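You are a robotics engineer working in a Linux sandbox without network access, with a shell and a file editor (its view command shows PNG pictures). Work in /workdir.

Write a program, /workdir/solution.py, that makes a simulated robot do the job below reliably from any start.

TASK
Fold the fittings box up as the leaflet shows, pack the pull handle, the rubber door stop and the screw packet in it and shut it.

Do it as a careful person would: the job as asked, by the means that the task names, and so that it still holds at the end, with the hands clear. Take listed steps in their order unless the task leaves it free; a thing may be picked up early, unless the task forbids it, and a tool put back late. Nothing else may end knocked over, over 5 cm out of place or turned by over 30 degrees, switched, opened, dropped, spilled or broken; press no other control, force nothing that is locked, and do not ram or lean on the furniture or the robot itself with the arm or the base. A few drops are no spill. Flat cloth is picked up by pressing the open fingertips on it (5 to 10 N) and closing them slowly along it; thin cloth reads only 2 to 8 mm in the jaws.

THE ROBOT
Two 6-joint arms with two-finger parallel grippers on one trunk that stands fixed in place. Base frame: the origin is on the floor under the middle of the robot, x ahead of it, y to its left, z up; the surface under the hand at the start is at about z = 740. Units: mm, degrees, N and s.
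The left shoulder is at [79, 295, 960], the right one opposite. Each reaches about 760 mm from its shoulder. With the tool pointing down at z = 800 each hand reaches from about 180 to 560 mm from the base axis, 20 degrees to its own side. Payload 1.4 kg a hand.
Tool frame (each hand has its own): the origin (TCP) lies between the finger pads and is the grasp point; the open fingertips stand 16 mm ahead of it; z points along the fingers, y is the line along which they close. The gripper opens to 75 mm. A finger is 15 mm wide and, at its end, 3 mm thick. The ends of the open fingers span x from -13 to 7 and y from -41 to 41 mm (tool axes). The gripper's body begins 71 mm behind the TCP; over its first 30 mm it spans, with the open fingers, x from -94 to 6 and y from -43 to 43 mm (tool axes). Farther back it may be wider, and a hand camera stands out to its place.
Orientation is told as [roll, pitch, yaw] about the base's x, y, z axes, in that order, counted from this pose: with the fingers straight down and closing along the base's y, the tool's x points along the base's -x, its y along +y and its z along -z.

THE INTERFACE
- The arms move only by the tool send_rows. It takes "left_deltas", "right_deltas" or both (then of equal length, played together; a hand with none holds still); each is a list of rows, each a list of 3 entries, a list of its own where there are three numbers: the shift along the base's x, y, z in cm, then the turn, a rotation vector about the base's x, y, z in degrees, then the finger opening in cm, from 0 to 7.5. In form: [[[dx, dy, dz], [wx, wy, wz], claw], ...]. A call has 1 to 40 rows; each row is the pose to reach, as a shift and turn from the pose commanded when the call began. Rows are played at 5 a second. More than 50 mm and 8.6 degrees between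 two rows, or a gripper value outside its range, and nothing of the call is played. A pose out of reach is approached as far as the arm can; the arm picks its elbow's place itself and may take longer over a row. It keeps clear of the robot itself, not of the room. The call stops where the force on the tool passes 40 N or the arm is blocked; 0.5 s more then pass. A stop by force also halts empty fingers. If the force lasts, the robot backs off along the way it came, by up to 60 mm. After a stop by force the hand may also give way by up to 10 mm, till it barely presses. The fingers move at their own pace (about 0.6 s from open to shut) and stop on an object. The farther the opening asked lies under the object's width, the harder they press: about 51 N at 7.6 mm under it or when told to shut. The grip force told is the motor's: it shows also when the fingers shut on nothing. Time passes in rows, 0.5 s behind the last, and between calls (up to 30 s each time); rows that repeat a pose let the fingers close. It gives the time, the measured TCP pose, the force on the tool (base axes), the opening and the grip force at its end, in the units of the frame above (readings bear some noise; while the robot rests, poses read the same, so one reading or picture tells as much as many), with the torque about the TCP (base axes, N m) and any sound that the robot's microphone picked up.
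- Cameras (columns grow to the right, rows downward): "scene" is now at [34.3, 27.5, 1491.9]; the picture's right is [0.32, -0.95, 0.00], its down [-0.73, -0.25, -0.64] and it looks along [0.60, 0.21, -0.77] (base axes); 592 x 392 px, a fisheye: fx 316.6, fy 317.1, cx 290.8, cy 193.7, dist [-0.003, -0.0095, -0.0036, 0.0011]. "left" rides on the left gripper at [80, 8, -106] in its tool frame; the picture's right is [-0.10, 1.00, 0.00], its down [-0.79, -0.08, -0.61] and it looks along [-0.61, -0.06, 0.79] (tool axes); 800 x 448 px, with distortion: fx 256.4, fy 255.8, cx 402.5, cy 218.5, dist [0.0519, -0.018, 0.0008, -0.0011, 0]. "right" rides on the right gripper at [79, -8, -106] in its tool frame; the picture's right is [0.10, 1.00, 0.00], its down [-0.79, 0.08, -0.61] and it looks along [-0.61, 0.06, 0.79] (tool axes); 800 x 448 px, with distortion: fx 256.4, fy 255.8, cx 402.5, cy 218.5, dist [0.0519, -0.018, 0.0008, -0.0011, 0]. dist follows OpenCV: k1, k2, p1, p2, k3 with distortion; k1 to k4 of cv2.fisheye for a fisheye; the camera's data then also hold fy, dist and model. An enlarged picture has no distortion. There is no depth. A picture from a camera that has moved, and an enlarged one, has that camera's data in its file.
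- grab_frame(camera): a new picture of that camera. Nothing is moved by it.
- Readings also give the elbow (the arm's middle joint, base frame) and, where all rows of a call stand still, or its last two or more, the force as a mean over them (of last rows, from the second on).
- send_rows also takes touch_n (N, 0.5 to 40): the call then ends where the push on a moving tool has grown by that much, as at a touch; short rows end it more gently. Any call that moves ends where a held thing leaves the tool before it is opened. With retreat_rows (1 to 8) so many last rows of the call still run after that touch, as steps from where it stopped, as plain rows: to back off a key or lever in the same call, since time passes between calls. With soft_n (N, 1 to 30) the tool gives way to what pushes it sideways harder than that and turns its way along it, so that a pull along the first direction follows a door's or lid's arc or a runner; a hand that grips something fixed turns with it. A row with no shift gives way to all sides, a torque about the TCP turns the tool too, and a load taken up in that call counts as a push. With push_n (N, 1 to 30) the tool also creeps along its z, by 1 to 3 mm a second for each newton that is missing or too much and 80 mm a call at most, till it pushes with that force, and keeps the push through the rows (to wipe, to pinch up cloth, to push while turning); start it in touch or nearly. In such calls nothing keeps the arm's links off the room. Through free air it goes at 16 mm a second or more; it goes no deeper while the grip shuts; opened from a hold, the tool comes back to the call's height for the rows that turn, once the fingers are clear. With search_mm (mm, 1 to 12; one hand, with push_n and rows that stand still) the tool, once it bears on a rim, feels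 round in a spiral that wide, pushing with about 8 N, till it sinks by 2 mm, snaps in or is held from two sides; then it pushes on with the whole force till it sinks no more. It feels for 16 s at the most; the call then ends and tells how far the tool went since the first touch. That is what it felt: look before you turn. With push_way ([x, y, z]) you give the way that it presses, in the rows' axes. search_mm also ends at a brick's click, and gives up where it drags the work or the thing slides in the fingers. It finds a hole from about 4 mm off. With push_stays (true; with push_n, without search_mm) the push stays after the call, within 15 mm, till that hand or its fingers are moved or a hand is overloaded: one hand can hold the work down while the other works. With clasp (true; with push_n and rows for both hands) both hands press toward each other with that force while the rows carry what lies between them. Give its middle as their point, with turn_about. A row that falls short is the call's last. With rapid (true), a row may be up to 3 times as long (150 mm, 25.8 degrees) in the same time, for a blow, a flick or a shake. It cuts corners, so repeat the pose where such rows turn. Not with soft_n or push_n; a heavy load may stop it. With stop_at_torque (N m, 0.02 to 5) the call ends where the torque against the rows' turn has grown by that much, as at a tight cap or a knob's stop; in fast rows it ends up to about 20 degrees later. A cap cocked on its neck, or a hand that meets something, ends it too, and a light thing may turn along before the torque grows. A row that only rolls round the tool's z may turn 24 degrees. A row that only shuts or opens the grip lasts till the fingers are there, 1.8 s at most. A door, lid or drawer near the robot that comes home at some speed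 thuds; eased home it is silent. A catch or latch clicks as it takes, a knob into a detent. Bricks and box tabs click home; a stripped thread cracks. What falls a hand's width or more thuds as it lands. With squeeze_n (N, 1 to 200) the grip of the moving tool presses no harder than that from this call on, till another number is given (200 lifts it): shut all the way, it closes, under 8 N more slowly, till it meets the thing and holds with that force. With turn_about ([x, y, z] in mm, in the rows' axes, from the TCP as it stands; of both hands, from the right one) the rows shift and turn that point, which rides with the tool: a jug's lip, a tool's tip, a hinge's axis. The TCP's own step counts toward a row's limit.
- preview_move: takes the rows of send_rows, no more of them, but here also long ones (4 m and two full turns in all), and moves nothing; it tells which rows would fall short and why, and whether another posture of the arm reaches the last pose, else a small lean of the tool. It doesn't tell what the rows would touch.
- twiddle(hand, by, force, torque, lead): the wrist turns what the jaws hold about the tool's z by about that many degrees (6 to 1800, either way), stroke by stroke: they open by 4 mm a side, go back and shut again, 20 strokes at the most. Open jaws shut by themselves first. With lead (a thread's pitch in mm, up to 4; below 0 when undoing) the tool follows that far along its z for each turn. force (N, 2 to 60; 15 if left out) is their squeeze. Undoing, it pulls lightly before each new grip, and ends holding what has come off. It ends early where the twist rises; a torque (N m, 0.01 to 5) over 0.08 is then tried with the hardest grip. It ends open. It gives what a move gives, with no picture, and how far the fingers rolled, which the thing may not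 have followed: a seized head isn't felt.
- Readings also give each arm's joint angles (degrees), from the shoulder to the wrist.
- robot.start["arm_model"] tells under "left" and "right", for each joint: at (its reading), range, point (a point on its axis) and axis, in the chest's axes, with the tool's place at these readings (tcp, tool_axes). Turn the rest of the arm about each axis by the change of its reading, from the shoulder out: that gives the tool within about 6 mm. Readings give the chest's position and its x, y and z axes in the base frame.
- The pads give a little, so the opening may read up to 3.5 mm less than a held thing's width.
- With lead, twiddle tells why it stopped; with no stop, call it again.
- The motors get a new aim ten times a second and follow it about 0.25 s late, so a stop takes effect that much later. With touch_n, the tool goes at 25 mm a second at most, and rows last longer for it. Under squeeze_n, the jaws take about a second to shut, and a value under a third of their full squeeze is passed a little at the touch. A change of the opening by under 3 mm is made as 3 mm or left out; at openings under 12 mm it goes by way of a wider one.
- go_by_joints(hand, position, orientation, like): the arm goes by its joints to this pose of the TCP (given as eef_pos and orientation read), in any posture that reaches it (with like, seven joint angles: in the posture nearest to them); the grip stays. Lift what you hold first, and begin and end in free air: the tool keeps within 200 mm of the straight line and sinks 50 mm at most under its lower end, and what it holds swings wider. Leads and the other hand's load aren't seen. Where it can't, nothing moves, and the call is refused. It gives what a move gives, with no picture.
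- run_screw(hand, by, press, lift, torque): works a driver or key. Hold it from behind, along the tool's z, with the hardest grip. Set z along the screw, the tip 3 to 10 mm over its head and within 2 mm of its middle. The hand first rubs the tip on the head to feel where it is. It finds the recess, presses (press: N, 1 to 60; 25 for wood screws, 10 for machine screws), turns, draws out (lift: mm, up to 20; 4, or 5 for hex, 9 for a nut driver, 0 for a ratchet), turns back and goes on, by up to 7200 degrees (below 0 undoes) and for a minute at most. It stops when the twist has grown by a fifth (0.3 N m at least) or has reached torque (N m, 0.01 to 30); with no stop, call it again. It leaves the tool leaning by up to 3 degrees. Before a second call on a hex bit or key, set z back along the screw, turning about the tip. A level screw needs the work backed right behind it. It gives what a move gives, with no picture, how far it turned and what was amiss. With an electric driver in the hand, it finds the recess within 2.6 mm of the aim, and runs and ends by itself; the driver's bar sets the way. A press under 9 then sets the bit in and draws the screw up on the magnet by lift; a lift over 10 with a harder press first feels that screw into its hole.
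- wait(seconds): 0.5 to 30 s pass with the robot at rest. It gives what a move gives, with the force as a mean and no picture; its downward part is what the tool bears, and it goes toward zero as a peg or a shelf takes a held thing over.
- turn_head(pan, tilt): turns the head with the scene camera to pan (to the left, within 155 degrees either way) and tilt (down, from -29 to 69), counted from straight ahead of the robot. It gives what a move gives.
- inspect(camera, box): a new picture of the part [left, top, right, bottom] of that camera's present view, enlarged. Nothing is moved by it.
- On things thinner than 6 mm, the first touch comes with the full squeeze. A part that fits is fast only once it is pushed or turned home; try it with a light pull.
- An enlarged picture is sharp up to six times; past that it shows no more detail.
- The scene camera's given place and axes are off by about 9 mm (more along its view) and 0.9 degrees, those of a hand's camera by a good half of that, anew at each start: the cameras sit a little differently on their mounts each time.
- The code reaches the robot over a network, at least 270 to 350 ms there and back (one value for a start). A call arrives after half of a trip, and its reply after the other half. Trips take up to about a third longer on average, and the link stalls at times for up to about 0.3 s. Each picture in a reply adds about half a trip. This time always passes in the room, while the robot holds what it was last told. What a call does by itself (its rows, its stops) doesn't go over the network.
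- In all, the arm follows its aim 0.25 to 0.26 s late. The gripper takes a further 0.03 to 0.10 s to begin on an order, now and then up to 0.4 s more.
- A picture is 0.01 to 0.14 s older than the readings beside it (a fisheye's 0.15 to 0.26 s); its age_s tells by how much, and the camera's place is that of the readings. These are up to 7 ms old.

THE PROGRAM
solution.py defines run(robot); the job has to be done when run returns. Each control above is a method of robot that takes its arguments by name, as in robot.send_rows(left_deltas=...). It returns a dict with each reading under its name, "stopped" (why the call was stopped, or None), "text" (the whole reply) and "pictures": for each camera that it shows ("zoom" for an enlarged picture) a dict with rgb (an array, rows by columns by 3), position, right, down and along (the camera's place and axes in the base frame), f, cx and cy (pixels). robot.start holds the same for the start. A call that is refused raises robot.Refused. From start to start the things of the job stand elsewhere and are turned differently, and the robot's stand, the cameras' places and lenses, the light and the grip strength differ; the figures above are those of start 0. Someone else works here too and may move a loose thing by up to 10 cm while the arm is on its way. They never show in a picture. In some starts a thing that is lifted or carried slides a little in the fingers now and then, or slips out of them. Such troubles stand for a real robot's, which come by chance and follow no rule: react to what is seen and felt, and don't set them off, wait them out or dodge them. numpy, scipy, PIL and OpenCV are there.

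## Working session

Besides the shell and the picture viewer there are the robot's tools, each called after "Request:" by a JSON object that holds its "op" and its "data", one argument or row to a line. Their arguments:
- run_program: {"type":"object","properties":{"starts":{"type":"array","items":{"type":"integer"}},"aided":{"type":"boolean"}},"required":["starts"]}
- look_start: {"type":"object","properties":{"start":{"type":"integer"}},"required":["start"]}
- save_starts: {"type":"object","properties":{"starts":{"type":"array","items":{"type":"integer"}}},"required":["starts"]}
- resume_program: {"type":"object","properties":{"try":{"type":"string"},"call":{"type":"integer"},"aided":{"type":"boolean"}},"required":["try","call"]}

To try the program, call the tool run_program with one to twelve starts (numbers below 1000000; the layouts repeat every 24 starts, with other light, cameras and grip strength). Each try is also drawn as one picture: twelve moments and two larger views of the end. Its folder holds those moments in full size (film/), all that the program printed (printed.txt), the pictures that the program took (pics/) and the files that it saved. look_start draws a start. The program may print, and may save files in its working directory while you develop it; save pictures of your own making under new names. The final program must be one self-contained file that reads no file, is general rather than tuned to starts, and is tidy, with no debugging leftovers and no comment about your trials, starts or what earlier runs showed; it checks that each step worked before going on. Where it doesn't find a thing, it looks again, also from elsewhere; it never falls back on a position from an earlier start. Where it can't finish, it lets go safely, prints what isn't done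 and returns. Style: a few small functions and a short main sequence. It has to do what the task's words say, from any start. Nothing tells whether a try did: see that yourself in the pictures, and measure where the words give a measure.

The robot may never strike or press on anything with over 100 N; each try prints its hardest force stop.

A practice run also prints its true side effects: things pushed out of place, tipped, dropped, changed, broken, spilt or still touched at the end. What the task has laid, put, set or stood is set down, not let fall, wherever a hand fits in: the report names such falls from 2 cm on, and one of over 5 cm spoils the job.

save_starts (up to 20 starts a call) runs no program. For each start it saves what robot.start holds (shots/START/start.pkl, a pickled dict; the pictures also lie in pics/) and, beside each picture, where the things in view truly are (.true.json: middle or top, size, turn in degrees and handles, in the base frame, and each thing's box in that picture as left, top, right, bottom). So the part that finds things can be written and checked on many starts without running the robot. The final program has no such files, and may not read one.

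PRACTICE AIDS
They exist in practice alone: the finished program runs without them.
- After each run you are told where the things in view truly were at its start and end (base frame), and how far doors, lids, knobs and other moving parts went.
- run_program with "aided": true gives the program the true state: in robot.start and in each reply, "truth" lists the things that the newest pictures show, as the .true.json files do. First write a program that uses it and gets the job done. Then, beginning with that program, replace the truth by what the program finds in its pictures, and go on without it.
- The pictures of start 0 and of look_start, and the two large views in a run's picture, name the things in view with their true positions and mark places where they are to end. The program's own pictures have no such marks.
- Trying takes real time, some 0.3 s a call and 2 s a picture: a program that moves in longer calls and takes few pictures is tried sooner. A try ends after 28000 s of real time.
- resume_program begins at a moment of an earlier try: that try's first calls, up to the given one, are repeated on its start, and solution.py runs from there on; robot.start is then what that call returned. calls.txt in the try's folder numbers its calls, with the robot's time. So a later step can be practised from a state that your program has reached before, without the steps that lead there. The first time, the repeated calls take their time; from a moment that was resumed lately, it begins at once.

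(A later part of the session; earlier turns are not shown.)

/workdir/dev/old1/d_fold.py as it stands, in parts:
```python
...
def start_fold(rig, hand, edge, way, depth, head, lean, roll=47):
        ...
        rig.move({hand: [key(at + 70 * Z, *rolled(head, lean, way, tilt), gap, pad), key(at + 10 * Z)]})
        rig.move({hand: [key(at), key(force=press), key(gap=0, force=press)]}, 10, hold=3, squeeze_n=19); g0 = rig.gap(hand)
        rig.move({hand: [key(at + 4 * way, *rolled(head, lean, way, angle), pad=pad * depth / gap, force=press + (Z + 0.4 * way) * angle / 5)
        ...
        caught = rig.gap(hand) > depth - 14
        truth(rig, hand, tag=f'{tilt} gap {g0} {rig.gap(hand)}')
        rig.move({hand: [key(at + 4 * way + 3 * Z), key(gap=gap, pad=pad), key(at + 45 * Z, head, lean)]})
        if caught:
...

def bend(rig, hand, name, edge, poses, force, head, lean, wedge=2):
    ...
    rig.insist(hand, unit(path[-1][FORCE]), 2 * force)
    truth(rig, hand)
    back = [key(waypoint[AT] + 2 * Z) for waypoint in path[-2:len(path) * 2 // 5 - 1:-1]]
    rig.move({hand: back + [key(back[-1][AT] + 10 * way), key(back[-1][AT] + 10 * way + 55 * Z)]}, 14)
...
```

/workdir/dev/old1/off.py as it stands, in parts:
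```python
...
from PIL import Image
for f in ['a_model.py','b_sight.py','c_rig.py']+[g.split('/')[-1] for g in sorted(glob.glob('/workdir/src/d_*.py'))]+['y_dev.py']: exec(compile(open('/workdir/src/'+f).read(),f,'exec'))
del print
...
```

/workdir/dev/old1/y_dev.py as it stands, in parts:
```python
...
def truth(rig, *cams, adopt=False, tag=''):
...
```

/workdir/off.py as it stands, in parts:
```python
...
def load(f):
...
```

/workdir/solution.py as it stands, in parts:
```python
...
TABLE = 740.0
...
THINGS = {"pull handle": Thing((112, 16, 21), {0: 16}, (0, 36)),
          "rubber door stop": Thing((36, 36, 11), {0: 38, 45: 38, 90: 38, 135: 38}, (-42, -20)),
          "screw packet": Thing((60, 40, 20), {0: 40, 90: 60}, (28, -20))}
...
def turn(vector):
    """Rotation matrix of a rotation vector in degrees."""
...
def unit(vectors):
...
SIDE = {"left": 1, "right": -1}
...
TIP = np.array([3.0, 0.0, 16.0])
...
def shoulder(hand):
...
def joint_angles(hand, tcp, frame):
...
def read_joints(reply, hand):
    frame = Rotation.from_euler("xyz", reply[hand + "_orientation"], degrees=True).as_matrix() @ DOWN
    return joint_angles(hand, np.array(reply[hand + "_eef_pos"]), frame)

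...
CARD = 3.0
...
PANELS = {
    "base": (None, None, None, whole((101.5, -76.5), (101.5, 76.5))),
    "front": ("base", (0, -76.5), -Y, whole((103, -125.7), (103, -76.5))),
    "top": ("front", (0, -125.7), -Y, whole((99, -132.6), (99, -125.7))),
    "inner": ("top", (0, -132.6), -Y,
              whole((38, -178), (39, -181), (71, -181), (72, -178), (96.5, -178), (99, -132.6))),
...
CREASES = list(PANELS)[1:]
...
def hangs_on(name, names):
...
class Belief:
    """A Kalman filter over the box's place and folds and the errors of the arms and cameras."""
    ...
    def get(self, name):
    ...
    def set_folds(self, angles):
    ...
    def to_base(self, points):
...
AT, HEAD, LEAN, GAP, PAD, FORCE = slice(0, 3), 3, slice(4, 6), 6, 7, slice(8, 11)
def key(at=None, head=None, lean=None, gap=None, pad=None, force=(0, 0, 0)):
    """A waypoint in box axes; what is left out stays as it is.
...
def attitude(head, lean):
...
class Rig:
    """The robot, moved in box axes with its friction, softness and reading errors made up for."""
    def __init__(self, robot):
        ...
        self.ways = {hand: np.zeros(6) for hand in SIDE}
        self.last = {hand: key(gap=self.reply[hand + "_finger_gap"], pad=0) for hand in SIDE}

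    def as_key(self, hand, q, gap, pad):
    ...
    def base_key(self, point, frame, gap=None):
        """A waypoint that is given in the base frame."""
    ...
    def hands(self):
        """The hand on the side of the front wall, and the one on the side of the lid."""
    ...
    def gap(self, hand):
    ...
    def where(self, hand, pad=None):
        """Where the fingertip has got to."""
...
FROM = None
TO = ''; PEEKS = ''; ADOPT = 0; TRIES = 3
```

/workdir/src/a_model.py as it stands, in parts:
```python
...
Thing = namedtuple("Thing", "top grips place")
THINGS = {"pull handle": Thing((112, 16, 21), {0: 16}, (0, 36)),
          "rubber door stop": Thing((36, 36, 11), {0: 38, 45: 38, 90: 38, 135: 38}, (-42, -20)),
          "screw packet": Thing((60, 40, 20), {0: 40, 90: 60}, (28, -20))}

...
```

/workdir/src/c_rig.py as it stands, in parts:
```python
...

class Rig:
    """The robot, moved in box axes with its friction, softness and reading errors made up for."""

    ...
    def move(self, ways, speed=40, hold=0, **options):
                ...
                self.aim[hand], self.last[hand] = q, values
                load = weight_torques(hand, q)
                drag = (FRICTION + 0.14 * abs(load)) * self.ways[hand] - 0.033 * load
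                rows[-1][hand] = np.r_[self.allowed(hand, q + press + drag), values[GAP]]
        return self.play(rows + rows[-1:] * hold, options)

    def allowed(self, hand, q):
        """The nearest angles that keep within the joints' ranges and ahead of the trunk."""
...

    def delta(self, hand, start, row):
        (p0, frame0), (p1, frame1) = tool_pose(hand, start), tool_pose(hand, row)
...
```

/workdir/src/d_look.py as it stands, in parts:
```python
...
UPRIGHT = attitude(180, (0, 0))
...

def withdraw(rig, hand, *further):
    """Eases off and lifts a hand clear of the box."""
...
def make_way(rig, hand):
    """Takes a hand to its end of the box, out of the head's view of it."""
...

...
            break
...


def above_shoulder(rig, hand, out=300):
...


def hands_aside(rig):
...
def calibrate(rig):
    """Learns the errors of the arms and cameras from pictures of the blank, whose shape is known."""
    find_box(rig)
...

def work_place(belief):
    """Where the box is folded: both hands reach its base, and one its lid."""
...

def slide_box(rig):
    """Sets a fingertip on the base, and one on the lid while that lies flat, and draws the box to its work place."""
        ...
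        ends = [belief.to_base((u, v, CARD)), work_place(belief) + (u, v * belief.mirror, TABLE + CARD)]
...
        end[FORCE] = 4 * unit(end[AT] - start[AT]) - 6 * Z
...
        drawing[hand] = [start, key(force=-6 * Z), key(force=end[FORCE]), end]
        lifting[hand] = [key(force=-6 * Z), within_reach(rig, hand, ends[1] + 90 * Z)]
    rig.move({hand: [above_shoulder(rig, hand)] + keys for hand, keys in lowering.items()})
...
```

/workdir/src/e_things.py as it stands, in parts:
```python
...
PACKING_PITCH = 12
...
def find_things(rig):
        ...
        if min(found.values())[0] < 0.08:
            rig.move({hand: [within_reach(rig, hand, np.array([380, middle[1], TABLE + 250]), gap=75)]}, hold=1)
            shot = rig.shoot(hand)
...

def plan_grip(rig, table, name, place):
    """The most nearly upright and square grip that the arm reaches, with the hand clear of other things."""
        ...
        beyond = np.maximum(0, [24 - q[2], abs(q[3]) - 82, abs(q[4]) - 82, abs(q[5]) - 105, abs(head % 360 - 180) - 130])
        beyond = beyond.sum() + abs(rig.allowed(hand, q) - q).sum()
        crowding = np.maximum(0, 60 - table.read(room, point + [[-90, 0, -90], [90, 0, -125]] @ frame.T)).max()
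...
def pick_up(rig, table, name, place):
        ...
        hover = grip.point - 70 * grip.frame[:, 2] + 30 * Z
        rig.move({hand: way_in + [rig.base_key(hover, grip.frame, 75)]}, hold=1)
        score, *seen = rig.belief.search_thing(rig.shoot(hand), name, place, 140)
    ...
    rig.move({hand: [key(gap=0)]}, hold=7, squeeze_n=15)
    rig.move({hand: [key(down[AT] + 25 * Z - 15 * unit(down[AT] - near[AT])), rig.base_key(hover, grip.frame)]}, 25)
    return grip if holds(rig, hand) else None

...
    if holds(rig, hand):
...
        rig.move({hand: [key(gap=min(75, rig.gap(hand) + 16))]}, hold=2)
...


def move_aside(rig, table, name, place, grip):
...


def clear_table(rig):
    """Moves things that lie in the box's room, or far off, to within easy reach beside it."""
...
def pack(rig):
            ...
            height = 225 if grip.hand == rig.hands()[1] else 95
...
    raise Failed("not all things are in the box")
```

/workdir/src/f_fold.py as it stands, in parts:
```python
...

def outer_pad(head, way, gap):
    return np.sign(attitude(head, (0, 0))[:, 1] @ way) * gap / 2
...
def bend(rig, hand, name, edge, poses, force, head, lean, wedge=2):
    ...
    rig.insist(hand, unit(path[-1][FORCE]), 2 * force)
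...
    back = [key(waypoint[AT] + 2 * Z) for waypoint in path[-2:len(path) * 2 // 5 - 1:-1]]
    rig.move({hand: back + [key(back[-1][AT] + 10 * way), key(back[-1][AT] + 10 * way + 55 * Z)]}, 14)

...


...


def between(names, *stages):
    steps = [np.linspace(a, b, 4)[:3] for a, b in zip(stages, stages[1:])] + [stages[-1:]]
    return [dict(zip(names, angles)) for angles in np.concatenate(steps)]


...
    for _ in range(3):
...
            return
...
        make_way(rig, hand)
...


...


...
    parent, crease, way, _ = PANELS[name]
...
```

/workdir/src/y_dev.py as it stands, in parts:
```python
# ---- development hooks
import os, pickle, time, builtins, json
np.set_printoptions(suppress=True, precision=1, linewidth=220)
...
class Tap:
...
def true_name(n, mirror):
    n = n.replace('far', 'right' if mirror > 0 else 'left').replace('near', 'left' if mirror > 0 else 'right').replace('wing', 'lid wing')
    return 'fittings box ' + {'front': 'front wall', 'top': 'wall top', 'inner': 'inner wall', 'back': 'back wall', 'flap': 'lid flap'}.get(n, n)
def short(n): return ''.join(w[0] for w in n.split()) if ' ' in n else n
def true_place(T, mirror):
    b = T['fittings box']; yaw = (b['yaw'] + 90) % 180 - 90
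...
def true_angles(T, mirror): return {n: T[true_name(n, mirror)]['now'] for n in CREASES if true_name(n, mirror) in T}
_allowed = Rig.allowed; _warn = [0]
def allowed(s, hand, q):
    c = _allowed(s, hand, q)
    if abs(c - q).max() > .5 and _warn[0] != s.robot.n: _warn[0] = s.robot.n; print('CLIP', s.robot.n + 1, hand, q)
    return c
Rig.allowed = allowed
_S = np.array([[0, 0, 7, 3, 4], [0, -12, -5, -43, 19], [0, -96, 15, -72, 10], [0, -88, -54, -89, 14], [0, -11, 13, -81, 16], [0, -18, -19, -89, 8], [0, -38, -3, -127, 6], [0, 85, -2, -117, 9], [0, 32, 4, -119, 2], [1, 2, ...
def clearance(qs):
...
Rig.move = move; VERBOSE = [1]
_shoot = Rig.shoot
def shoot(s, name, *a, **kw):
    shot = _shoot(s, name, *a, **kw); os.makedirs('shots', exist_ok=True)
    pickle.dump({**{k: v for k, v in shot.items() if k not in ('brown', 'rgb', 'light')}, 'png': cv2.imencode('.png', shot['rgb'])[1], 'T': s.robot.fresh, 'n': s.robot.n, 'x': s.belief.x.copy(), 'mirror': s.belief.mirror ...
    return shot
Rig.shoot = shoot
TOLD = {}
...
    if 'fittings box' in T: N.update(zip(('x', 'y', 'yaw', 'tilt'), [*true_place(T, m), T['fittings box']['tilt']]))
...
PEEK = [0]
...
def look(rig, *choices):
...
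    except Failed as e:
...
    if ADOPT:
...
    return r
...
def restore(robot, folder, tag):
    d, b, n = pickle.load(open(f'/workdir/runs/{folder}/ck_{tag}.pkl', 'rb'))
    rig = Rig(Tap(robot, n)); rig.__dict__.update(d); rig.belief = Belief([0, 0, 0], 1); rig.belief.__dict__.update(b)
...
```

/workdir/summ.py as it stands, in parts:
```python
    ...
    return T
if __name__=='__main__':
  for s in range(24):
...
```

```bash
cd /workdir/src; ls; python3 - <<'E'
s=open('d_look.py').read()
s=s.replace('''def above_shoulder(rig, hand, out=300):
    return rig.base_key(np.array([240, out * SIDE[hand], TABLE + 260]), UPRIGHT)
''','''def within_reach(rig, hand, point, frame=UPRIGHT, gap=None):
    """A waypoint in the base frame, with the fingers pointing outward as far as the arm needs to get there."""
    out = unit((point - shoulder(hand)) * (1, 1, 0))
    for lean in range(0, 40, 2):
        leaning = turn(np.cross(out, Z) * lean) @ frame
        q = joint_angles(hand, point - leaning @ TIP, leaning)
        if q[2] > 30 and q[3] < 83:
            break
    return rig.base_key(point, leaning, gap)


def above_shoulder(rig, hand, out=300):
    return within_reach(rig, hand, np.array([250, out * SIDE[hand], TABLE + 250]))
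''')
a=s.index("        outs = [(point"); b=s.index("        drawing[hand]")
s=s[:a]+'''        start, end = (within_reach(rig, hand, point, gap=0) for point in ends)
        end[FORCE] = 4 * unit(end[AT] - start[AT]) - 6 * Z
        lowering[hand] = [within_reach(rig, hand, ends[0] + height * Z, gap=0) for height in (110, 20)]
'''+s[b:]
s=s.replace("key(end[AT] + 90 * Z)]","within_reach(rig, hand, ends[1] + 90 * Z)]")
open('d_look.py','w').write(s)
s=open('e_things.py').read()
s=s.replace("rig.base_key(np.array([330, middle[1], TABLE + 260]), UPRIGHT, 75)","within_reach(rig, hand, np.array([380, middle[1], TABLE + 250]), gap=75)")
a=s.index("def set_down"); b=s.index("def clear_table")
s=s[:a]+'''def set_down(rig, grip, height, point, frame):
    """Carries a thing at this height to over a point, lowers it there and lets go."""
    hand, start = grip.hand, rig.belief.to_base(rig.where(grip.hand))
    lifted, over = (within_reach(rig, hand, np.array([*at[:2], TABLE + height]), pose)
                    for at, pose in ((start, grip.frame), (point, frame)))
    near = within_reach(rig, hand, point + 55 * Z, frame)
    rig.move({hand: [lifted, over, near]}, 30)
    if holds(rig, hand):
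        rig.move({hand: [rig.base_key(point, frame)]}, 16, hold=2)
        rig.move({hand: [key(gap=min(75, rig.gap(hand) + 16))]}, hold=2)
    rig.move({hand: [near, over, lifted] if height > 150 else [near, over]}, 30)


def move_aside(rig, table, name, place, grip):
    set_down(rig, grip, 85, table.spare_spot(name, place, grip.hand) + Z, attitude(180, (grip.pitch, 0)))


'''+s[b:]
s=s.replace('''            set_down(rig, grip.hand, height, key((*THINGS[name].place, CARD + 1), 180, (max(grip.pitch, 8), 0)))
''','''            frame = turn(rig.belief.get("place")[2] * Z) @ attitude(180, ((grip.pitch + 3 * PACKING_PITCH) / 4, 0))
            set_down(rig, grip, height, rig.belief.to_base((*THINGS[name].place, CARD + 1)), frame)
''')
open('e_things.py','w').write(s)

s=open('f_fold.py').read()
a=s.index("def withdraw"); b=s.index("def outer_pad"); s=s[:a]+s[b:]
s=s.replace("; g0 = rig.gap(hand)","").replace("        truth(rig, hand, tag=f'{tilt} gap {g0} {rig.gap(hand)}')\n","")
s=s.replace("    truth(rig, hand)\n    back =","    peek(rig, hand)\n    back =")
a=s.index("def sweep")
s=s[:a].lstrip('\n')+'''def sweep(name, first, last, count=10):
    return [{name: angle} for angle in np.linspace(first, last, count)]


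def any_fold(name):
    return sweep(name, -60, 140, 101) if "ear" in name else sweep(name, 0, 140, 71)


def between(names, *stages):
    steps = [np.linspace(a, b, 4)[:3] for a, b in zip(stages, stages[1:])] + [stages[-1:]]
    return [dict(zip(names, angles)) for angles in np.concatenate(steps)]


def fold_panel(rig, hand, name, edge, head, lean, peak, force, least):
    """Folds a flat panel so far over that it stays at the least angle or more when it has sprung back."""
    _, crease, way, _ = PANELS[name]
    for _ in range(3):
        if rig.angle(name) >= least:
            return
        if rig.angle(name) < 16:
            start_fold(rig, hand, edge, way, np.subtract(edge, crease) @ way[:2], head, lean)
        bend(rig, hand, name, edge, sweep(name, max(22, rig.angle(name) - 20), peak), force, head, lean)
        make_way(rig, hand)
        look(rig, *[any_fold(other) for other in CREASES if hangs_on(other, [name])])
    if rig.angle(name) < least:
        raise Failed(f"the {name} does not stay up")


def fold_sides(rig):
    front, back = rig.hands()
    hold(rig, back, (-15, 55), -38)
    for name, u, lean in (("far side", 150.5, 20), ("near side", -150.5, 5)):
        fold_panel(rig, front, name, (u, -50), 270, (0, lean), peak=148, force=7, least=74)


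def swing_ear(rig, hand, name):
    """Swings a standing ear in with the outer finger, low down so that its side wall stays upright."""
    parent, crease, way, _ = PANELS[name]
    (u, v), path = np.sign(crease), []
    for angle in np.linspace(min(rig.angle(name), 0) - 25, 105, 7):
        at, frame = on_panel(name, np.array([u * 114, crease[1], -5]) + 44 * way, {parent: 90, name: angle})
        path.append(key(at, 180 - 90 * v, (7 * frame[0, 2] * (angle > 0), -18 * v), force=0.7 * frame[:, 2]))
    at, head = path[0][AT] + 3 * u * X, path[0][HEAD]
    rig.move({hand: [key(at + 75 * Z, head, path[0][LEAN], 72, outer_pad(head, u * X, 72)), key(at)]})
    rig.move({hand: path}, 16, hold=1)
    peek(rig, hand)
    rig.move({hand: [key(path[4][AT]), key(path[3][AT] + 12 * way + 10 * Z), key(path[3][AT] + 12 * way + 65 * Z)]}, 25)


def pinch_ear(rig, hand, name, width):
    """Straddles a side wall, which doubles its ear back, and squeezes the two together."""
    u, v = np.sign(PANELS[name][1])
    away, over = np.array([u * 99, v * 128, 24]), np.array([u * 99, v * 52, 24])
    rig.move({hand: [key(away + 55 * Z, 180 - 90 * v, (0, -25 * v), 60, 0), key(away)]})
    rig.move({hand: [key(over)]}, 16)
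    rig.move({hand: [key(over - u * (width / 2 - 4) * X, gap=width)]}, hold=3, squeeze_n=200)
    peek(rig, hand)
    rig.move({hand: [key(over, gap=50), key(over + 28 * v * Y), key(over + 28 * v * Y + 55 * Z)]}, 25)


def fold_ears(rig, hand, end, least):
    for name in (f"near {end} ear", f"far {end} ear"):
        for width in (12, 9, 6):
            if rig.angle(name) >= least:
                break
            if rig.angle(name) < 45:
                swing_ear(rig, hand, name)
            pinch_ear(rig, hand, name, width)
            make_way(rig, hand)
            rig.belief.set_folds({name: 90})
            look(rig, any_fold(PANELS[name][0]), any_fold(name))
        if rig.angle(name) < least:
            raise Failed(f"the {name} does not stay in")


def fold_back_ears(rig):
    front, back = rig.hands()
    hold(rig, front, (-15, -28), 30, 14)
    fold_ears(rig, back, "back", 85)


def fold_front_ears(rig):
    front, back = rig.hands()
    hold(rig, back, (-15, 55), -38, 14)
    fold_ears(rig, front, "front", 72)


FRONT = ("front", "top", "inner")
LOCKED = dict(zip(FRONT, (90, 80, 100)))
UNLOCKED = [dict(zip(FRONT, (wall, 0.6 * curl, 0.4 * curl))) for wall in range(0, 80, 4) for curl in range(0, 140, 10)]


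def roll_over(rig, hand):
    """Carries the inner wall over the ears with one finger and squeezes it home against the other till it clicks."""
    now = [rig.angle(name) for name in FRONT]
    path = [on_panel("inner", [-10, -166, 0], angles)
            for angles in between(FRONT, np.subtract(now, (15, 0, 0)), (80, *now[1:]), (88, 65, 60))]
    path = [key(at, force=2 * frame[:, 2]) for at, frame in path]
    rig.move({hand: [key(path[0][AT] + 40 * Z, 180, (0, 0), 62, 31), key(path[0][AT])]})
    rig.move({hand: path}, 14)
    peek(rig, hand)
    rig.move({hand: [key((-10, -76 + k * 3.5, 36 - k), gap=62 - 7 * k, pad=0, force=-2 * Z) for k in range(1, 5)]}, 14)
    rig.move({hand: [key((-10, -62, 11), force=-2 * Z), key((-10, -71, 13))]}, 14)
    peek(rig, hand)
    for _ in range(3):
        rig.move({hand: [key(gap=0)]}, hold=3, squeeze_n=200)
        heard = rig.reply["text"]
        rig.move({hand: [key(lean=(0, -10), force=-6 * Z)]}, 12, hold=3, squeeze_n=14)
        heard += rig.reply["text"]
        rig.move({hand: [key(gap=36), key(lean=(0, 0))]}, 12)
        if "click" in heard:
            break


def fold_front(rig):
    front, back = rig.hands()
    hold(rig, back, (-25, 48), -30)
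    if rig.angle("front") < 25:
        start_fold(rig, front, (-25, -178), -Y, 50, 180, (0, 0), 38)
        poses = between(FRONT, (0, 5, 5), (45, 12, 20), (85, 25, 28), (90, 62, 62))
        bend(rig, front, "inner", (-20, -178), poses, 2, 180, (0, 0), 35)
        make_way(rig, front)
        look(rig, UNLOCKED)
    if rig.angle("front") < 25:
        raise Failed("the front wall does not stay up")
    roll_over(rig, front)
    make_way(rig, front)
    rig.belief.set_folds({name: 90 for name in CREASES if name.endswith(("side", "front ear"))})
    look(rig, [LOCKED] + UNLOCKED)
    if rig.angle("front") < 90:
        raise Failed("the front wall's tabs are not in their slots")


def fold_wings(rig):
    front, back = rig.hands()
    hold(rig, front, (-15, 136), 25)
    for name, u in (("far wing", 138), ("near wing", -138)):
        fold_panel(rig, back, name, (u, 228), 90, (0, -20), peak=162, force=7, least=86)


def fold_flap(rig):
    """The flap is only half folded: its spring against the front wall is what keeps the lid shut."""
    front, back = rig.hands()
    hold(rig, front, (-15, -12), 32)
    fold_panel(rig, back, "flap", (-15, 310), 180, (0, 0), peak=92, force=3, least=44)


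def lift_lid(rig, hand):
    """Takes the standing flap and draws the lid and the back wall up by it, so that a finger fits under them."""
    flap = rig.angle("flap")
    path = [key(on_panel("flap", [-30, 292, 1.5], {"back": a, "lid": -max(0, a - 40) / 2, "flap": flap})[0],
                *rolled(180, (10, 0), Y, min(a, 20 + a / 2) + flap - 90)) for a in np.linspace(lid_slope(rig), 64, 9)]
    rig.move({hand: [key(path[0][AT] + 50 * turn(flap * X) @ Y, path[0][HEAD], path[0][LEAN], 40, 0), path[0]]})
    rig.move({hand: [key(gap=0)]}, hold=7, squeeze_n=20)
    rig.move({hand: path}, 30, hold=1)
    peek(rig, hand)
    rig.move({hand: path[:2:-1]}, 30)
    rig.move({hand: [key(gap=40)]}, hold=1)
    rig.move({hand: [key(path[3][AT] + (0, 5, 40)), key(path[3][AT] + (0, 90, 30))]})


def lid_slope(rig):
    _, v, z = on_panel("lid", [0, 268.5, 0], rig.belief.angles())[0]
    return np.degrees(np.arctan2(z, v - 76.5))


def on_lid(back, lid, reach, push):
    """A fingertip on the lid's outside at these folds, so far from its crease."""
    at, frame = on_panel("lid", [-10, 125.6 + reach, -3], {"back": back, "lid": lid})
    return key(at, 180, (0, -52), 0, 0, push * frame[:, 2])


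def lid_folds(backs, lids):
    return [{"back": back, "lid": lid} for back in backs for lid in lids]


def raise_back(rig):
    """Reaches under the lid and pushes on it near its crease, which brings the back wall up."""
    front, back = rig.hands()
    hold(rig, front, (-15, 20), 42)
    if lid_slope(rig) < 10:
        lift_lid(rig, back)
        look(rig, lid_folds(range(0, 42, 2), (0, 5)))
    if lid_slope(rig) < 10:
        raise Failed("the lid does not stay off the table")
    rig.move({back: [key((-10, 345, 110), 180, (0, -30), 0, 0), key((-10, 310, 16), lean=(0, -52))]})
    rig.move({back: [key((-10, 238, 14)), key((-10, 212, 62)), on_lid(42, 14, 100, 0), on_lid(52, 22, 90, 0),
                     on_lid(55, 22, 35, 0)]}, 22)
    peek(rig, back)
    rig.move({back: [on_lid(70, 20, 30, 2), on_lid(92, 20, 30, 3)]}, 18, hold=1)
    peek(rig, back)
    rig.move({back: [key((-10, 120, 60)), key((-10, 200, 40)), key((-10, 320, 40))]}, 25)
    make_way(rig, back)
    look(rig, lid_folds(range(9, 70, 3), range(0, 50, 3)))
    if lid_slope(rig) < 40:
        raise Failed("the back wall does not stay up")


'''
open('f_fold.py','w').write(s)
E
cat > g_shut.py <<'E'
# ---------------------------------------------------------------- shutting

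SHUT = [{"back": 90, "lid": lid, "flap": 180 - lid} for lid in range(76, 97, 2)]
OPEN = [{"back": back, "lid": lid, "flap": 60} for back in range(20, 91, 5) for lid in range(10, 81, 5)]


def cupped(back, lid, down=0, ahead=0):
    """One finger on the lid at these folds, and the other where it will prop the back wall."""
    at, frame = on_panel("lid", [-10, 186, -2], {"back": back, "lid": lid})
    lean = np.degrees(np.arccos(np.clip((79 - at[1]) / 72, 0.6, 1)))
    return key(at, 180, (0, -lean), 72, outer_pad(180, -Y, 72), down * frame[:, 2] - ahead * Y)


def on_flap(lid, flap, push):
    at, frame = on_panel("flap", [-10, 298, -3], {"back": 90, "lid": lid, "flap": flap})
    return key(at, 180, (0, 45), 0, 0, push * frame[:, 2])


def bring_lid_over(rig):
    front, back = rig.hands()
    rig.move({front: [key((0, -75, 115), 92, (0, 48), 60, 0), key((0, -75, 63))],
              back: [key((-10, 345, 150), 180, (0, -30), 72, outer_pad(180, -Y, 72)), key((-10, 300, 70), lean=(0, -53))]})
    rig.move({front: [key((0, -75, 53)), key(force=-14 * Z)]}, 12)
    stages = (25, 20), (40, 25, 0.5), (55, 28, 1), (70, 32, 1), (85, 38, 1), (90, 48, 1), (90, 57, 0.5, 1)
    rig.move({back: [cupped(*stage) for stage in stages]}, 18)
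    peek(rig, front)


def tuck_flap(rig):
    """Bends the flap in with a fingertip while the other hand lowers the lid; tells if it went into the box."""
    front, back = rig.hands()
    rig.move({front: [key((0, -78, 57)), key((0, -125, 65)), key((-10, -125, 135), 180, (0, 45), 0), on_flap(48, 55, 0)]}, 25)
    for lid, flap, push in ((60, 55, 0), (63, 70, 1), (66, 85, 2), (68, 102, 3), (74, 102, 3), (77, 100, 3)):
        rig.move({front: [on_flap(lid, flap, push)], back: [cupped(90, lid, 0, 1 + push)]}, 12)
        peek(rig, front)
    rig.move({back: [cupped(90, 82, 3, 3)]}, 12, hold=1)
    peek(rig, front)
    tucked = rig.where(front)[1] > -70 and rig.where(back)[2] < 64
    rig.move({front: [key((-10, -90, 64))], back: [cupped(90, 84, 4, 1)]}, 12)
    return tucked


def shut(rig):
    front, back = rig.hands()
    bring_lid_over(rig)
    if tuck_flap(rig):
        rig.move({back: [cupped(90, 91, 9, 1)]}, 12, hold=2)
        peek(rig, front)
    rig.move({back: [cupped(90, 70), cupped(80, 40), cupped(45, 25), cupped(25, 20), key((-10, 300, 70))]}, 25)
    for hand in SIDE:
        make_way(rig, hand)
    look(rig, SHUT + OPEN)
    if rig.angle("lid") < 86:
        raise Failed("the lid is not shut")


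E
cat > x_main.py <<'E'
# ---------------------------------------------------------------- the job

STEPS = [clear_table, place_box, fold_sides, fold_back_ears, fold_front_ears, fold_front, fold_wings, fold_flap,
         raise_back, pack, shut]


def let_go(rig):
    for hand in SIDE:
        if rig.where(hand)[2] < 80:
            make_way(rig, hand)


def attempt(rig, step, tries=3):
    for left in reversed(range(tries)):
        try:
            return step(rig)
        except Failed:
            if not left:
                raise
        finally:
            let_go(rig)


def run(robot):
    rig = Rig(robot)
    try:
        for step in [calibrate] + STEPS:
            attempt(rig, step)
    except (Failed, robot.Refused) as trouble:
        print(f"Not done from '{step.__name__}' on: {trouble}")
    hands_aside(rig)
E
python3 - <<'E'
s=open('y_dev.py').read()
a=s.index("_shoot = Rig.shoot")
s=s[:a]+'''_shoot = Rig.shoot
def shoot(s, name, *a, **kw):
    shot = _shoot(s, name, *a, **kw); os.makedirs('shots', exist_ok=True)
    pickle.dump({**{k: v for k, v in shot.items() if k not in ('brown', 'rgb', 'light')}, 'png': cv2.imencode('.png', shot['rgb'])[1], 'T': s.robot.fresh, 'n': s.robot.n, 'x': s.belief.x.copy(), 'mirror': s.belief.mirror, 'args': a}, open(f'shots/{s.robot.n:03d}.pkl', 'wb'))
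    return shot
Rig.shoot = shoot
TOLD = {}
def tell(rig, tag=''):
    T = rig.robot.fresh; m = rig.belief.mirror
    N = {short(n): a for n, a in true_angles(T, m).items()}
    if 'fittings box' in T: N.update(zip(('x', 'y', 'yaw', 'tilt'), [*true_place(T, m), T['fittings box']['tilt']]))
    N = {n: a for n, a in N.items() if abs(a - TOLD.get(n, 0)) > 1.6}; TOLD.update(N)
    print('   T', rig.robot.n, ' '.join(f'{n}={a:.0f}' for n, a in N.items()), tag)
def peek(rig, cam):
    if PEEK[0]: rig.shoot(cam); tell(rig)
PEEK = [0]
_look = look
def look(rig, *choices):
    B = rig.belief; names = [n for c in choices for n in c[0]]
    try: _look(rig, *choices)
    except Failed as e:
        print('LOOKFAIL', e)
        if not ADOPT: raise
    pickle.dump((rig.robot.n, choices), open('looks.pkl', 'ab'))
    T = rig.robot.fresh; A = true_angles(T, B.mirror)
    tag = '| saw ' + ' '.join(f'{short(n)}={rig.angle(n):.0f}' + (f'({A[n]:.0f})' if abs(A.get(n, rig.angle(n)) - rig.angle(n)) > 3 else '') for n in names) + f' fit {SHARE[-1]:.2f}'
    tell(rig, tag + (f" err {B.get('place') - true_place(T, B.mirror)}" if 'fittings box' in T else f" at {B.get('place')}"))
    if ADOPT:
        B.set_folds({n: A[n] for n in names if n in A})
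        if 'front' in names and A.get('front', 0) > 84 and A.get('top', 0) + A.get('inner', 99) > 165: B.set_folds(LOCKED)
_update = Belief.update; SHARE = []
def update(s, *a): SHARE.append(_update(s, *a)); return SHARE[-1]
Belief.update = update
_search = Belief.search_thing
def search_thing(s, shot, name, middle, half):
    r = _search(s, shot, name, middle, half); T = RIG[0].robot.fresh if RIG else {}
    if shot['name'] != 'scene': print('   near', name[:6], np.round(r, 2).tolist(), np.subtract(r[1:3], T[name]['centre'][:2]) if name in T else '')
    else: SCORES.setdefault(name, []).append(round(float(r[0]), 2))
    return r
Belief.search_thing = search_thing; RIG = []; SCORES = {}
_find = find_things
def find_things(rig):
    SCORES.clear(); f = _find(rig); T = rig.robot.T
    print('   found', rig.robot.n, *[f"{p.round().astype(int).tolist()} {max(SCORES[n])}/{min(SCORES[n])}" + (f" e{np.linalg.norm(p[:2] - T[n]['centre'][:2]):.0f}" if n in T else '') + ';' for n, p in f.items()])
    return f
_pick = pick_up
def pick_up(rig, table, name, place):
    g = _pick(rig, table, name, place)
    print('PICK', rig.robot.n, name, g and f'cost {g.cost:.0f} pitch {g.pitch} gap {rig.gap(g.hand):.0f}'); return g
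def save(rig, tag):
    d = {k: v for k, v in rig.__dict__.items() if k not in ('robot', 'reply', 'belief')}
    pickle.dump((d, rig.belief.__dict__, rig.robot.n), open(f'ck_{tag}.pkl', 'wb')); print('CHECKPOINT', tag, rig.robot.n, f"t={rig.reply['t']:.0f}")
def restore(robot, folder, tag):
    d, b, n = pickle.load(open(f'/workdir/runs/{folder}/ck_{tag}.pkl', 'rb'))
    rig = Rig(Tap(robot, n)); rig.__dict__.update(d); rig.belief = Belief([0, 0, 0], 1); rig.belief.__dict__.update(b)
    return rig
class Failed(Exception):
    def __init__(s, m): super().__init__(m); print('FAILED', RIG and RIG[0].robot.n, m, np.round(SHARE[-8:], 2).tolist() if 'agree' in m else '')
'''
open('y_dev.py','w').write(s)
E
cat > z_run.py <<'E'
def run(robot):
    steps = [calibrate] + STEPS; names = [f.__name__ for f in steps]
    if FROM is None: rig = Rig(Tap(robot))
    else: rig = restore(robot, *FROM); steps = steps[names.index(FROM[1]) + 1:]
    RIG[:] = [rig]
    for f in steps:
        VERBOSE[0] = 1; PEEK[0] = PEEKS == 'all' or f.__name__ in PEEKS.split()
        try: attempt(rig, f, TRIES)
        except Failed as e: print('GAVE UP', e); break
        if f is calibrate: print('shares', np.round(SHARE, 2).tolist(), rig.belief.get('place') - true_place(rig.robot.T, 1) if rig.robot.T else '')
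        save(rig, f.__name__)
        if f.__name__ == TO: return
    hands_aside(rig)
E
cd ..; cat > mk.sh <<'E'
#!/bin/sh
# [PEEK="steps"|all] [ADOPT=1] [TRIES=n] [EXP=file] mk.sh [folder tag|- -] [to]
cd /workdir/src; cat [a-z]_*.py $EXP > ../solution.py
if [ -z "$1" -o "$1" = - ]; then echo "FROM = None"; else echo "FROM = ('$1', '$2')"; grep "CHECKPOINT $2" ../runs/$1/out.txt >&2; fi >> ../solution.py
echo "TO = '$3'; PEEKS = '$PEEK'; ADOPT = ${ADOPT:-0}; TRIES = ${TRIES:-3}" >> ../solution.py
python3 -m py_compile ../solution.py
E
cat > last.sh <<'E'
#!/bin/sh
# last.sh [regex] [width] [run]
cd /workdir; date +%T; n=${3:-$(ls runs | tail -1 | cut -c1-3)}; for d in runs/${n}*; do echo "== $d"; cat $d/out.txt $d/printed.txt | cut -c1-${2:-200} | grep -E "${1:-^[^0-9]}" | tr -s ' ' | tr '\n' ';'; echo; done
E
cat > dry.py <<'E'
"""kinematic dry run: perfect robot, no pictures. dry.py [v] [layouts]"""
import sys,os,pickle,numpy as np,warnings; warnings.simplefilter('ignore')
from scipy.spatial.transform import Rotation as Ro
from summ import things
for n in [int(a) for a in sys.argv[1:] if a!='v'] or [1]:
    os.chdir('/workdir'); T=things(n); os.makedirs('/tmp/dry_start12',exist_ok=True); os.chdir('/tmp/dry_start12')
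    G={'__name__':'sol'}; exec(open('/workdir/solution.py').read(),G); G.update(FROM=None,TO='',PEEKS='',TRIES=1)
    m=1 if abs(T['fittings box']['yaw'])<90 else -1
    P={k:np.array([*T[k]['centre'][:2],T[k]['yaw']%180]) if k in T else np.array([450.,-350,0]) for k in G['THINGS']}
    B=G['Belief']; B.update=lambda *a,**k:1; B.learn_mount=lambda *a:0
    B.search_box=lambda s,*a:(s.mirror*m,list(G['true_place'](T,m)))
    B.search_thing=lambda s,shot,name,*a:(1,*P[name])
    cur=[0]; pk=G['pick_up']; sd=G['set_down']; sl=G['slide_box']
    def pick(rig,t,name,p): cur[0]=name; return pk(rig,t,name,p)
    def put(rig,g,h,p,f): sd(rig,g,h,p,f); P[cur[0]]=np.array([*p[:2],0]); G['print']('PUT',p)
    def slide(rig): sl(rig); rig.belief.x[:3]=G['work_place'](rig.belief)
    def look(rig,*ch):
        for c in ch:
            for k in c[0]:
                a={'flap':55}.get(k,90)
                if k in G['FRONT']: a=G['LOCKED'][k] if c[0] is G['LOCKED'] else dict(front=46,top=38,inner=25)[k]
                if k in('back','lid') and 'flap' not in c[0]: a=dict(back=15,lid=0)[k] if len(c)<60 else dict(back=35,lid=23)[k]
                if 'ear' in k and len(ch)==3: a=-12
                rig.belief.set_folds({k:a})
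    G.update(pick_up=pick,set_down=put,slide_box=slide,look=look)
    G['Rig'].where=lambda s,h,pad=None:s.as_key(h,s.aim[h],0,s.last[h][7] if pad is None else pad)[:3]
    G['Rig'].gap=lambda s,h:max(s.reply[h+'_finger_gap'],0) or 40
    G['Rig'].shoot=G['_shoot']
    class R:
        Refused=KeyboardInterrupt
        def __init__(s):
            s.start=pickle.load(open(f'/workdir/shots/{n}/start.pkl','rb')); s.r=dict(s.start); s.r['text']='t: 0 click'; s.r['stopped']=None; s.r['pictures']['zoom']=s.r['pictures']['scene']
        def send_rows(s,**kw):
            s.r=dict(s.r)
            for h in ('left','right'):
                if h+'_deltas' in kw:
                    d=kw[h+'_deltas'][-1]; k=len(kw[h+'_deltas'])
                    s.r[h+'_eef_pos']=np.add(s.r[h+'_eef_pos'],np.array(d[0])*10); s.r[h+'_finger_gap']=d[2]*10
                    s.r[h+'_orientation']=(Ro.from_rotvec(d[1],degrees=True)*Ro.from_euler('xyz',s.r[h+'_orientation'],degrees=True)).as_euler('xyz',degrees=True)
            s.r['t']+=k*.2+.9
            return s.r
        def turn_head(s,**k): return s.r
        wait=grab_frame=inspect=turn_head
    G['run'](R()); print(n,'; '.join(' '.join(l.split()) for l in open('out.txt') if 'v' in sys.argv or l.startswith(('CLIP','CLOSE','FAIL','PICK','PUT')+(('CHECK',) if len(sys.argv)<3 else ()))))
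E
./mk.sh; python3 dry.py 1
```

```text
a_model.py
b_sight.py
c_rig.py
d_look.py
e_things.py
f_fold.py
y_dev.py
z_run.pyTraceback (most recent call last):
  File "/workdir/dry.py", line 44, in <module>
    G['run'](R()); print(n,'; '.join(' '.join(l.split()) for l in open('out.txt') if 'v' in sys.argv or l.startswith(('CLIP','CLOSE','FAIL','PICK','PUT')+(('CHECK',) if len(sys.argv)<3 else ()))))
    ~~~~~~~~^^^^^
  File "<string>", line 1472, in run
  File "<string>", line 1334, in attempt
  File "<string>", line 957, in clear_table
  File "<string>", line 1450, in find_things
KeyError: 'pull handle'
```

```bash
cd /workdir; sed -i "s/G.update(pick_up=pick,/G.update(find_things=G['_find'],pick_up=pick,/" dry.py; python3 dry.py 1; time python3 dry.py 0 2 3 5 6 7 8 12 16 18 19 20 | cut -c1-900
```

```text
1 CHECKPOINT calibrate 25 t=43; CLIP 29 left [ 2.8 85.1 13.8 77.5 15.2 36.2]; PICK 33 rubber door stop cost 22 pitch 12 gap 40; PUT [400. 292. 741.]; CLIP 42 left [ 2.8 85.1 13.8 77.5 15.2 36.2]; PICK 46 screw packet cost 53 pitch 43 gap 40; PUT [ 400. -360. 741.]; CLIP 55 left [ 2.8 85.1 13.8 77.5 15.2 36.2]; CHECKPOINT clear_table 54 t=101; CHECKPOINT place_box 58 t=118; FAILED 92 the near side does not stay up
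0 CLIP 29 left [ 3.3 86.5 13.8 87.2 29.4 36.3]; PICK 33 screw packet cost 61 pitch 36 gap 40; PUT [ 400. -360. 741.]; CLIP 42 left [ 3.3 86.5 13.8 87.2 29.4 36.3]; FAILED 79 the near side does not stay up
2 CLOSE 15 22; CLIP 29 left [ 21.5 -3.9 171.4 -5.3 15.1 99.2]; PICK 33 screw packet cost 36 pitch 12 gap 40; PUT [ 400. -296. 741.]; CLIP 42 left [ 21.5 -3.9 171.4 -5.3 15.1 99.2]; FAILED 79 the near side does not stay up
3 CLIP 29 right [-8.5 86.2 13.8 76.5 11.5 73.2]; PICK 33 rubber door stop cost 27 pitch 12 gap 40; PUT [392. 356. 741.]; CLIP 42 left [ 9.8 33.2 115.7 43. -2. -170.4]; PICK 46 pull handle cost 12 pitch 12 gap 40; PUT [396. 348. 741.]; CLIP 55 left [ 8.4 33.6 114.9 43.4 -1.7 -171.8]; PICK 59 screw packet cost 84 pitch 50 gap 40; PUT [ 316. -420. 741.]; CLIP 68 left [ 8.4 33.6 114.9 43.4 -1.7 -171.8]; FAILED 105 the near side does not stay up
5 CLIP 29 left [ 4.5 52.5 79.2 60.2 -1.1 -174.6]; PICK 33 screw packet cost 56 pitch 28 gap 40; PUT [ 396. -368. 741.]; CLIP 42 left [ 4.5 52.5 79.2 60.2 -1.1 -174.6]; PICK 46 pull handle cost 43 pitch 36 gap 40; PUT [380. 400. 741.]; CLIP 55 left [ 17.8 32.9 116.1 42.4 -3.7 -162.5]; FAILED 92 the near side does not stay up
6 CLIP 29 right [ -19.1 50.4 83.3 58.2 -0.8 -176.1]; PICK 33 rubber door stop cost 33 pitch 12 gap 40; PUT [324. 280. 741.]; CLIP 42 left [ -4.5 22.2 134.8 34.9 0.9 175.6]; PICK 46 pull handle cost 21 pitch 12 gap 40; PUT [396. 284. 741.]; CLIP 55 left [ -2.8 33.2 115.7 43.1 0.6 177.3]; FAILED 92 the near side does not stay up
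7 CLIP 29 left [ 4.8 43.7 95.7 46.9 10.2 122.4]; PICK 33 pull handle cost 38 pitch 28 gap 40; PUT [508. 248. 741.]; CLIP 42 left [ -6.8 53.5 77.3 61.1 1.4 173.4]; PICK 46 screw packet cost 59 pitch 36 gap 40; PUT [ 548. -340. 741.]; CLIP 55 left [ -6.8 53.5 77.3 61.1 1.4 173.4]; FAILED 92 the near side does not stay up
8 CLIP 29 left [ 12.5 28.4 124.2 38.5 4.7 157. ]; CLIP 33 left [-11.8 80.9 12.5 79.7 -18.5 -64.9]; PICK 33 pull handle cost 19 pitch 20 gap 40; PUT [488. 284. 741.]; CLIP 42 left [ -2.2 48.9 86.3 56.8 0.5 177.9]; FAILED 79 the near side does not stay up
12 CLIP 29 left [ 1.9 85.5 13.8 75.8 10.9 65.5]; PICK 33 screw packet cost 28 pitch 12 gap 40; PUT [ 496. -320. 741.]; CLIP 42 left [ 1.9 85.5 13.8 75.8 10.9 65.5]; FAILED 79 the near side does not stay up
16 CLIP 29 left [ 10.9 43.9 95.8 52.2 1.7 172. ]; FAILED 66 the near side does not stay up
18 CLIP 29 left [ 7.6 86.4 13.8 102.4 5.6 106.6]; PICK 33 screw packet cost 47 pitch 28 gap 40; PUT [ 400. -296. 741.]; CLIP 42 left [ 7.6 86.4 13.8 102.4 5.6 106.6]; PICK 46 rubber door stop cost 72 pitch 50 gap 40; PUT [400. 356. 741.]; CLIP 55 left [ 7.6 86.4 13.8 102.4 5.6 106.6]; FAILED 92 the near side does not stay up
19 CLIP 29 left [ 27.1 10.1 153.3 27.9 -4.1 -160.3]; PICK 33 screw packet cost 36 pitch 12 gap 40; PUT [ 296. -364. 741.]; CLIP 42 left [ 27.1 10.1 153.3 27.9 -4.1 -160.3]; PICK 46 pull handle cost 17 pitch 12 gap 40; PUT [388. 284. 741.]; CLIP 55 left [ -2.9 31.9 118. 42.1 0.6 177.2]; FAILED 92 the near side does not stay up
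20 CLIP 29 left [ 1.3 85.2 13.8 85.3 11.2 110.7]; PICK 33 screw packet cost 60 pitch 36 gap 40; PUT [ 544. -300. 741.]; CLIP 42 left [ 1.3 85.2 13.8 85.3 11.2 110.7]; PICK 46 pull handle cost 48 pitch 36 gap 40; PUT [344. 392. 741.]; CLIP 55 left [ 18.5 27.3 126.2 38. -3.8 -161.9]; FAILED 92 the near side does not stay up
real	0m43.835s
user	0m43.709s
sys	0m4.588s
```

```bash
cd /workdir; python3 - <<'E'
import re
def sub(f,*pairs):
    s=open(f).read()
    for a,b in zip(pairs[::2],pairs[1::2]):
        assert a in s,(f,a); s=s.replace(a,b)
    open(f,'w').write(s)
open('ed.py','w').write('''def sub(f,*pairs):
    f=f if '/' in f or f.endswith('.py') else __import__('glob').glob(f'/workdir/src/{f}_*.py')[0]
    s=open(f).read()
    for a,b in zip(pairs[::2],pairs[1::2]):
        assert a in s,(f,a); s=s.replace(a,b)
    open(f,'w').write(s)
def put(f,text):
    """replace (or append) top-level defs / methods by name"""
    import re,glob
    f=glob.glob(f'/workdir/src/{f}_*.py')[0]; s=open(f).read(); text=text.strip('\\n')
    ind=re.match(' *',text)[0]; name=re.match(r' *((def|class) \\w+)',text)[1]
    m=re.search(rf'^{ind}{name}\\b.*?(?=\\n+ {{0,{len(ind)}}}\\S|\\n*\\Z)',s,re.S|re.M); assert m,name
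    open(f,'w').write(s[:m.start()]+text+s[m.end():])
''')
s=open('src/c_rig.py').read()
a=s.index("    def allowed("); b=s.index("    def delta(")
body=s[a:b]; s=s[:a]+s[b:]
body=''.join(l[4:] if l.startswith('    ') else l for l in body.splitlines(True)).replace('(self, hand, q)','(hand, q)')
s=s.replace('class Rig:',body+'\nclass Rig:').replace('self.allowed(','allowed(')
open('src/c_rig.py','w').write(s)
sub('src/e_things.py','rig.allowed(','allowed(','def plan_grip(rig, table','def plan_grip(table','plan_grip(rig, table','plan_grip(table',
 'way_in + [rig.base_key(hover, grip.frame, 75)]','way_in + [within_reach(rig, hand, hover, grip.frame, 75)]',
 "rig.move({hand: [key(down[AT] + 25 * Z - 15 * unit(down[AT] - near[AT])), rig.base_key(hover, grip.frame)]}, 25)",
 "rig.move({hand: [within_reach(rig, hand, hover, grip.frame)]}, 20)")
sub('src/f_fold.py','if "ear" in name','if name.endswith(" ear")')
sub('dry.py',"'ear' in k","' ear' in k")
sub('src/y_dev.py','''_allowed = Rig.allowed; _warn = [0]
def allowed(s, hand, q):
    c = _allowed(s, hand, q)
    if abs''','''_allowed = allowed; _warn = [0]
def allowed(hand, q):
    c = _allowed(hand, q); s = RIG and RIG[0]
    if s and sys._getframe(1).f_code.co_name == 'move' and abs''','Rig.allowed = allowed\n','','import os, pickle','import sys, os, pickle')
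E
./mk.sh; python3 dry.py 1; python3 dry.py 2 3 5 8 15 18 | sed 's/PICK[^;]*; PUT[^;]*;//g' | cut -c1-700
```

```text
1 CHECKPOINT calibrate 25 t=43; PICK 33 rubber door stop cost 22 pitch 12 gap 40; PUT [400. 292. 741.]; PICK 46 screw packet cost 53 pitch 43 gap 40; PUT [ 400. -360. 741.]; CHECKPOINT clear_table 54 t=101; CHECKPOINT place_box 58 t=118; CHECKPOINT fold_sides 77 t=184; CHECKPOINT fold_back_ears 96 t=246; CHECKPOINT fold_front_ears 115 t=309; CHECKPOINT fold_front 134 t=371; CHECKPOINT fold_wings 153 t=436; CHECKPOINT fold_flap 164 t=472; CHECKPOINT raise_back 178 t=518; PICK 187 pull handle cost 25 pitch 12 gap 40; PUT [393. -54. 744.]; PICK 200 rubber door stop cost 34 pitch 12 gap 40; PUT [ 351. -110. 744.]; PICK 213 screw packet cost 35 pitch 12 gap 40; PUT [ 421. -110. 744.]; CHECKPOINT pack 221 t=623; CHECKPOINT shut 237 t=668
2 CLOSE 15 22;    PICK 200 screw packet cost 20 pitch 12 gap 40; CLIP 202 right [47.6 82.9 16.4 72.4 8.2 46.4]; CLIP 203 right [48.5 82.3 12.5 71.9 10. 48.4]; PUT [421. 110. 744.]
3      PICK 226 screw packet cost 36 pitch 12 gap 40; CLIP 228 right [47.6 82.9 16.4 72.4 8.2 46.4]; CLIP 229 right [48.5 82.3 12.5 71.9 10. 48.4]; PUT [421. 110. 744.]
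5     PICK 213 screw packet cost 35 pitch 12 gap 40; PUT [ 421. -110. 744.]
8    PICK 200 screw packet cost 36 pitch 12 gap 40; PUT [ 421. -110. 744.]
15 CLOSE 15 22;     PICK 213 screw packet cost 29 pitch 12 gap 40; CLIP 215 right [47.6 82.9 16.4 72.4 8.2 46.4]; CLIP 216 right [48.5 82.3 12.5 71.9 10. 48.4]; PUT [421. 110. 744.]
18     PICK 213 screw packet cost 26 pitch 12 gap 40; CLIP 215 right [47.6 82.9 16.4 72.4 8.2 46.4]; CLIP 216 right [48.5 82.3 12.5 71.9 10. 48.4]; PUT [421. 110. 744.]
```

```bash
cd /workdir; python3 - <<'E'
from ed import *
sub('a','(-42, -20)','(-48, -15)','(28, -20)','(18, -15)','(0, 36))','(0, 40))')
sub('e','[rig.base_key(point, frame)]}, 16','[within_reach(rig, hand, point, frame)]}, 16')
E
ADOPT=1 PEEK=all TRIES=2 ./mk.sh; python3 dry.py 18 1 | grep -c CLIP
```

```text
0
```

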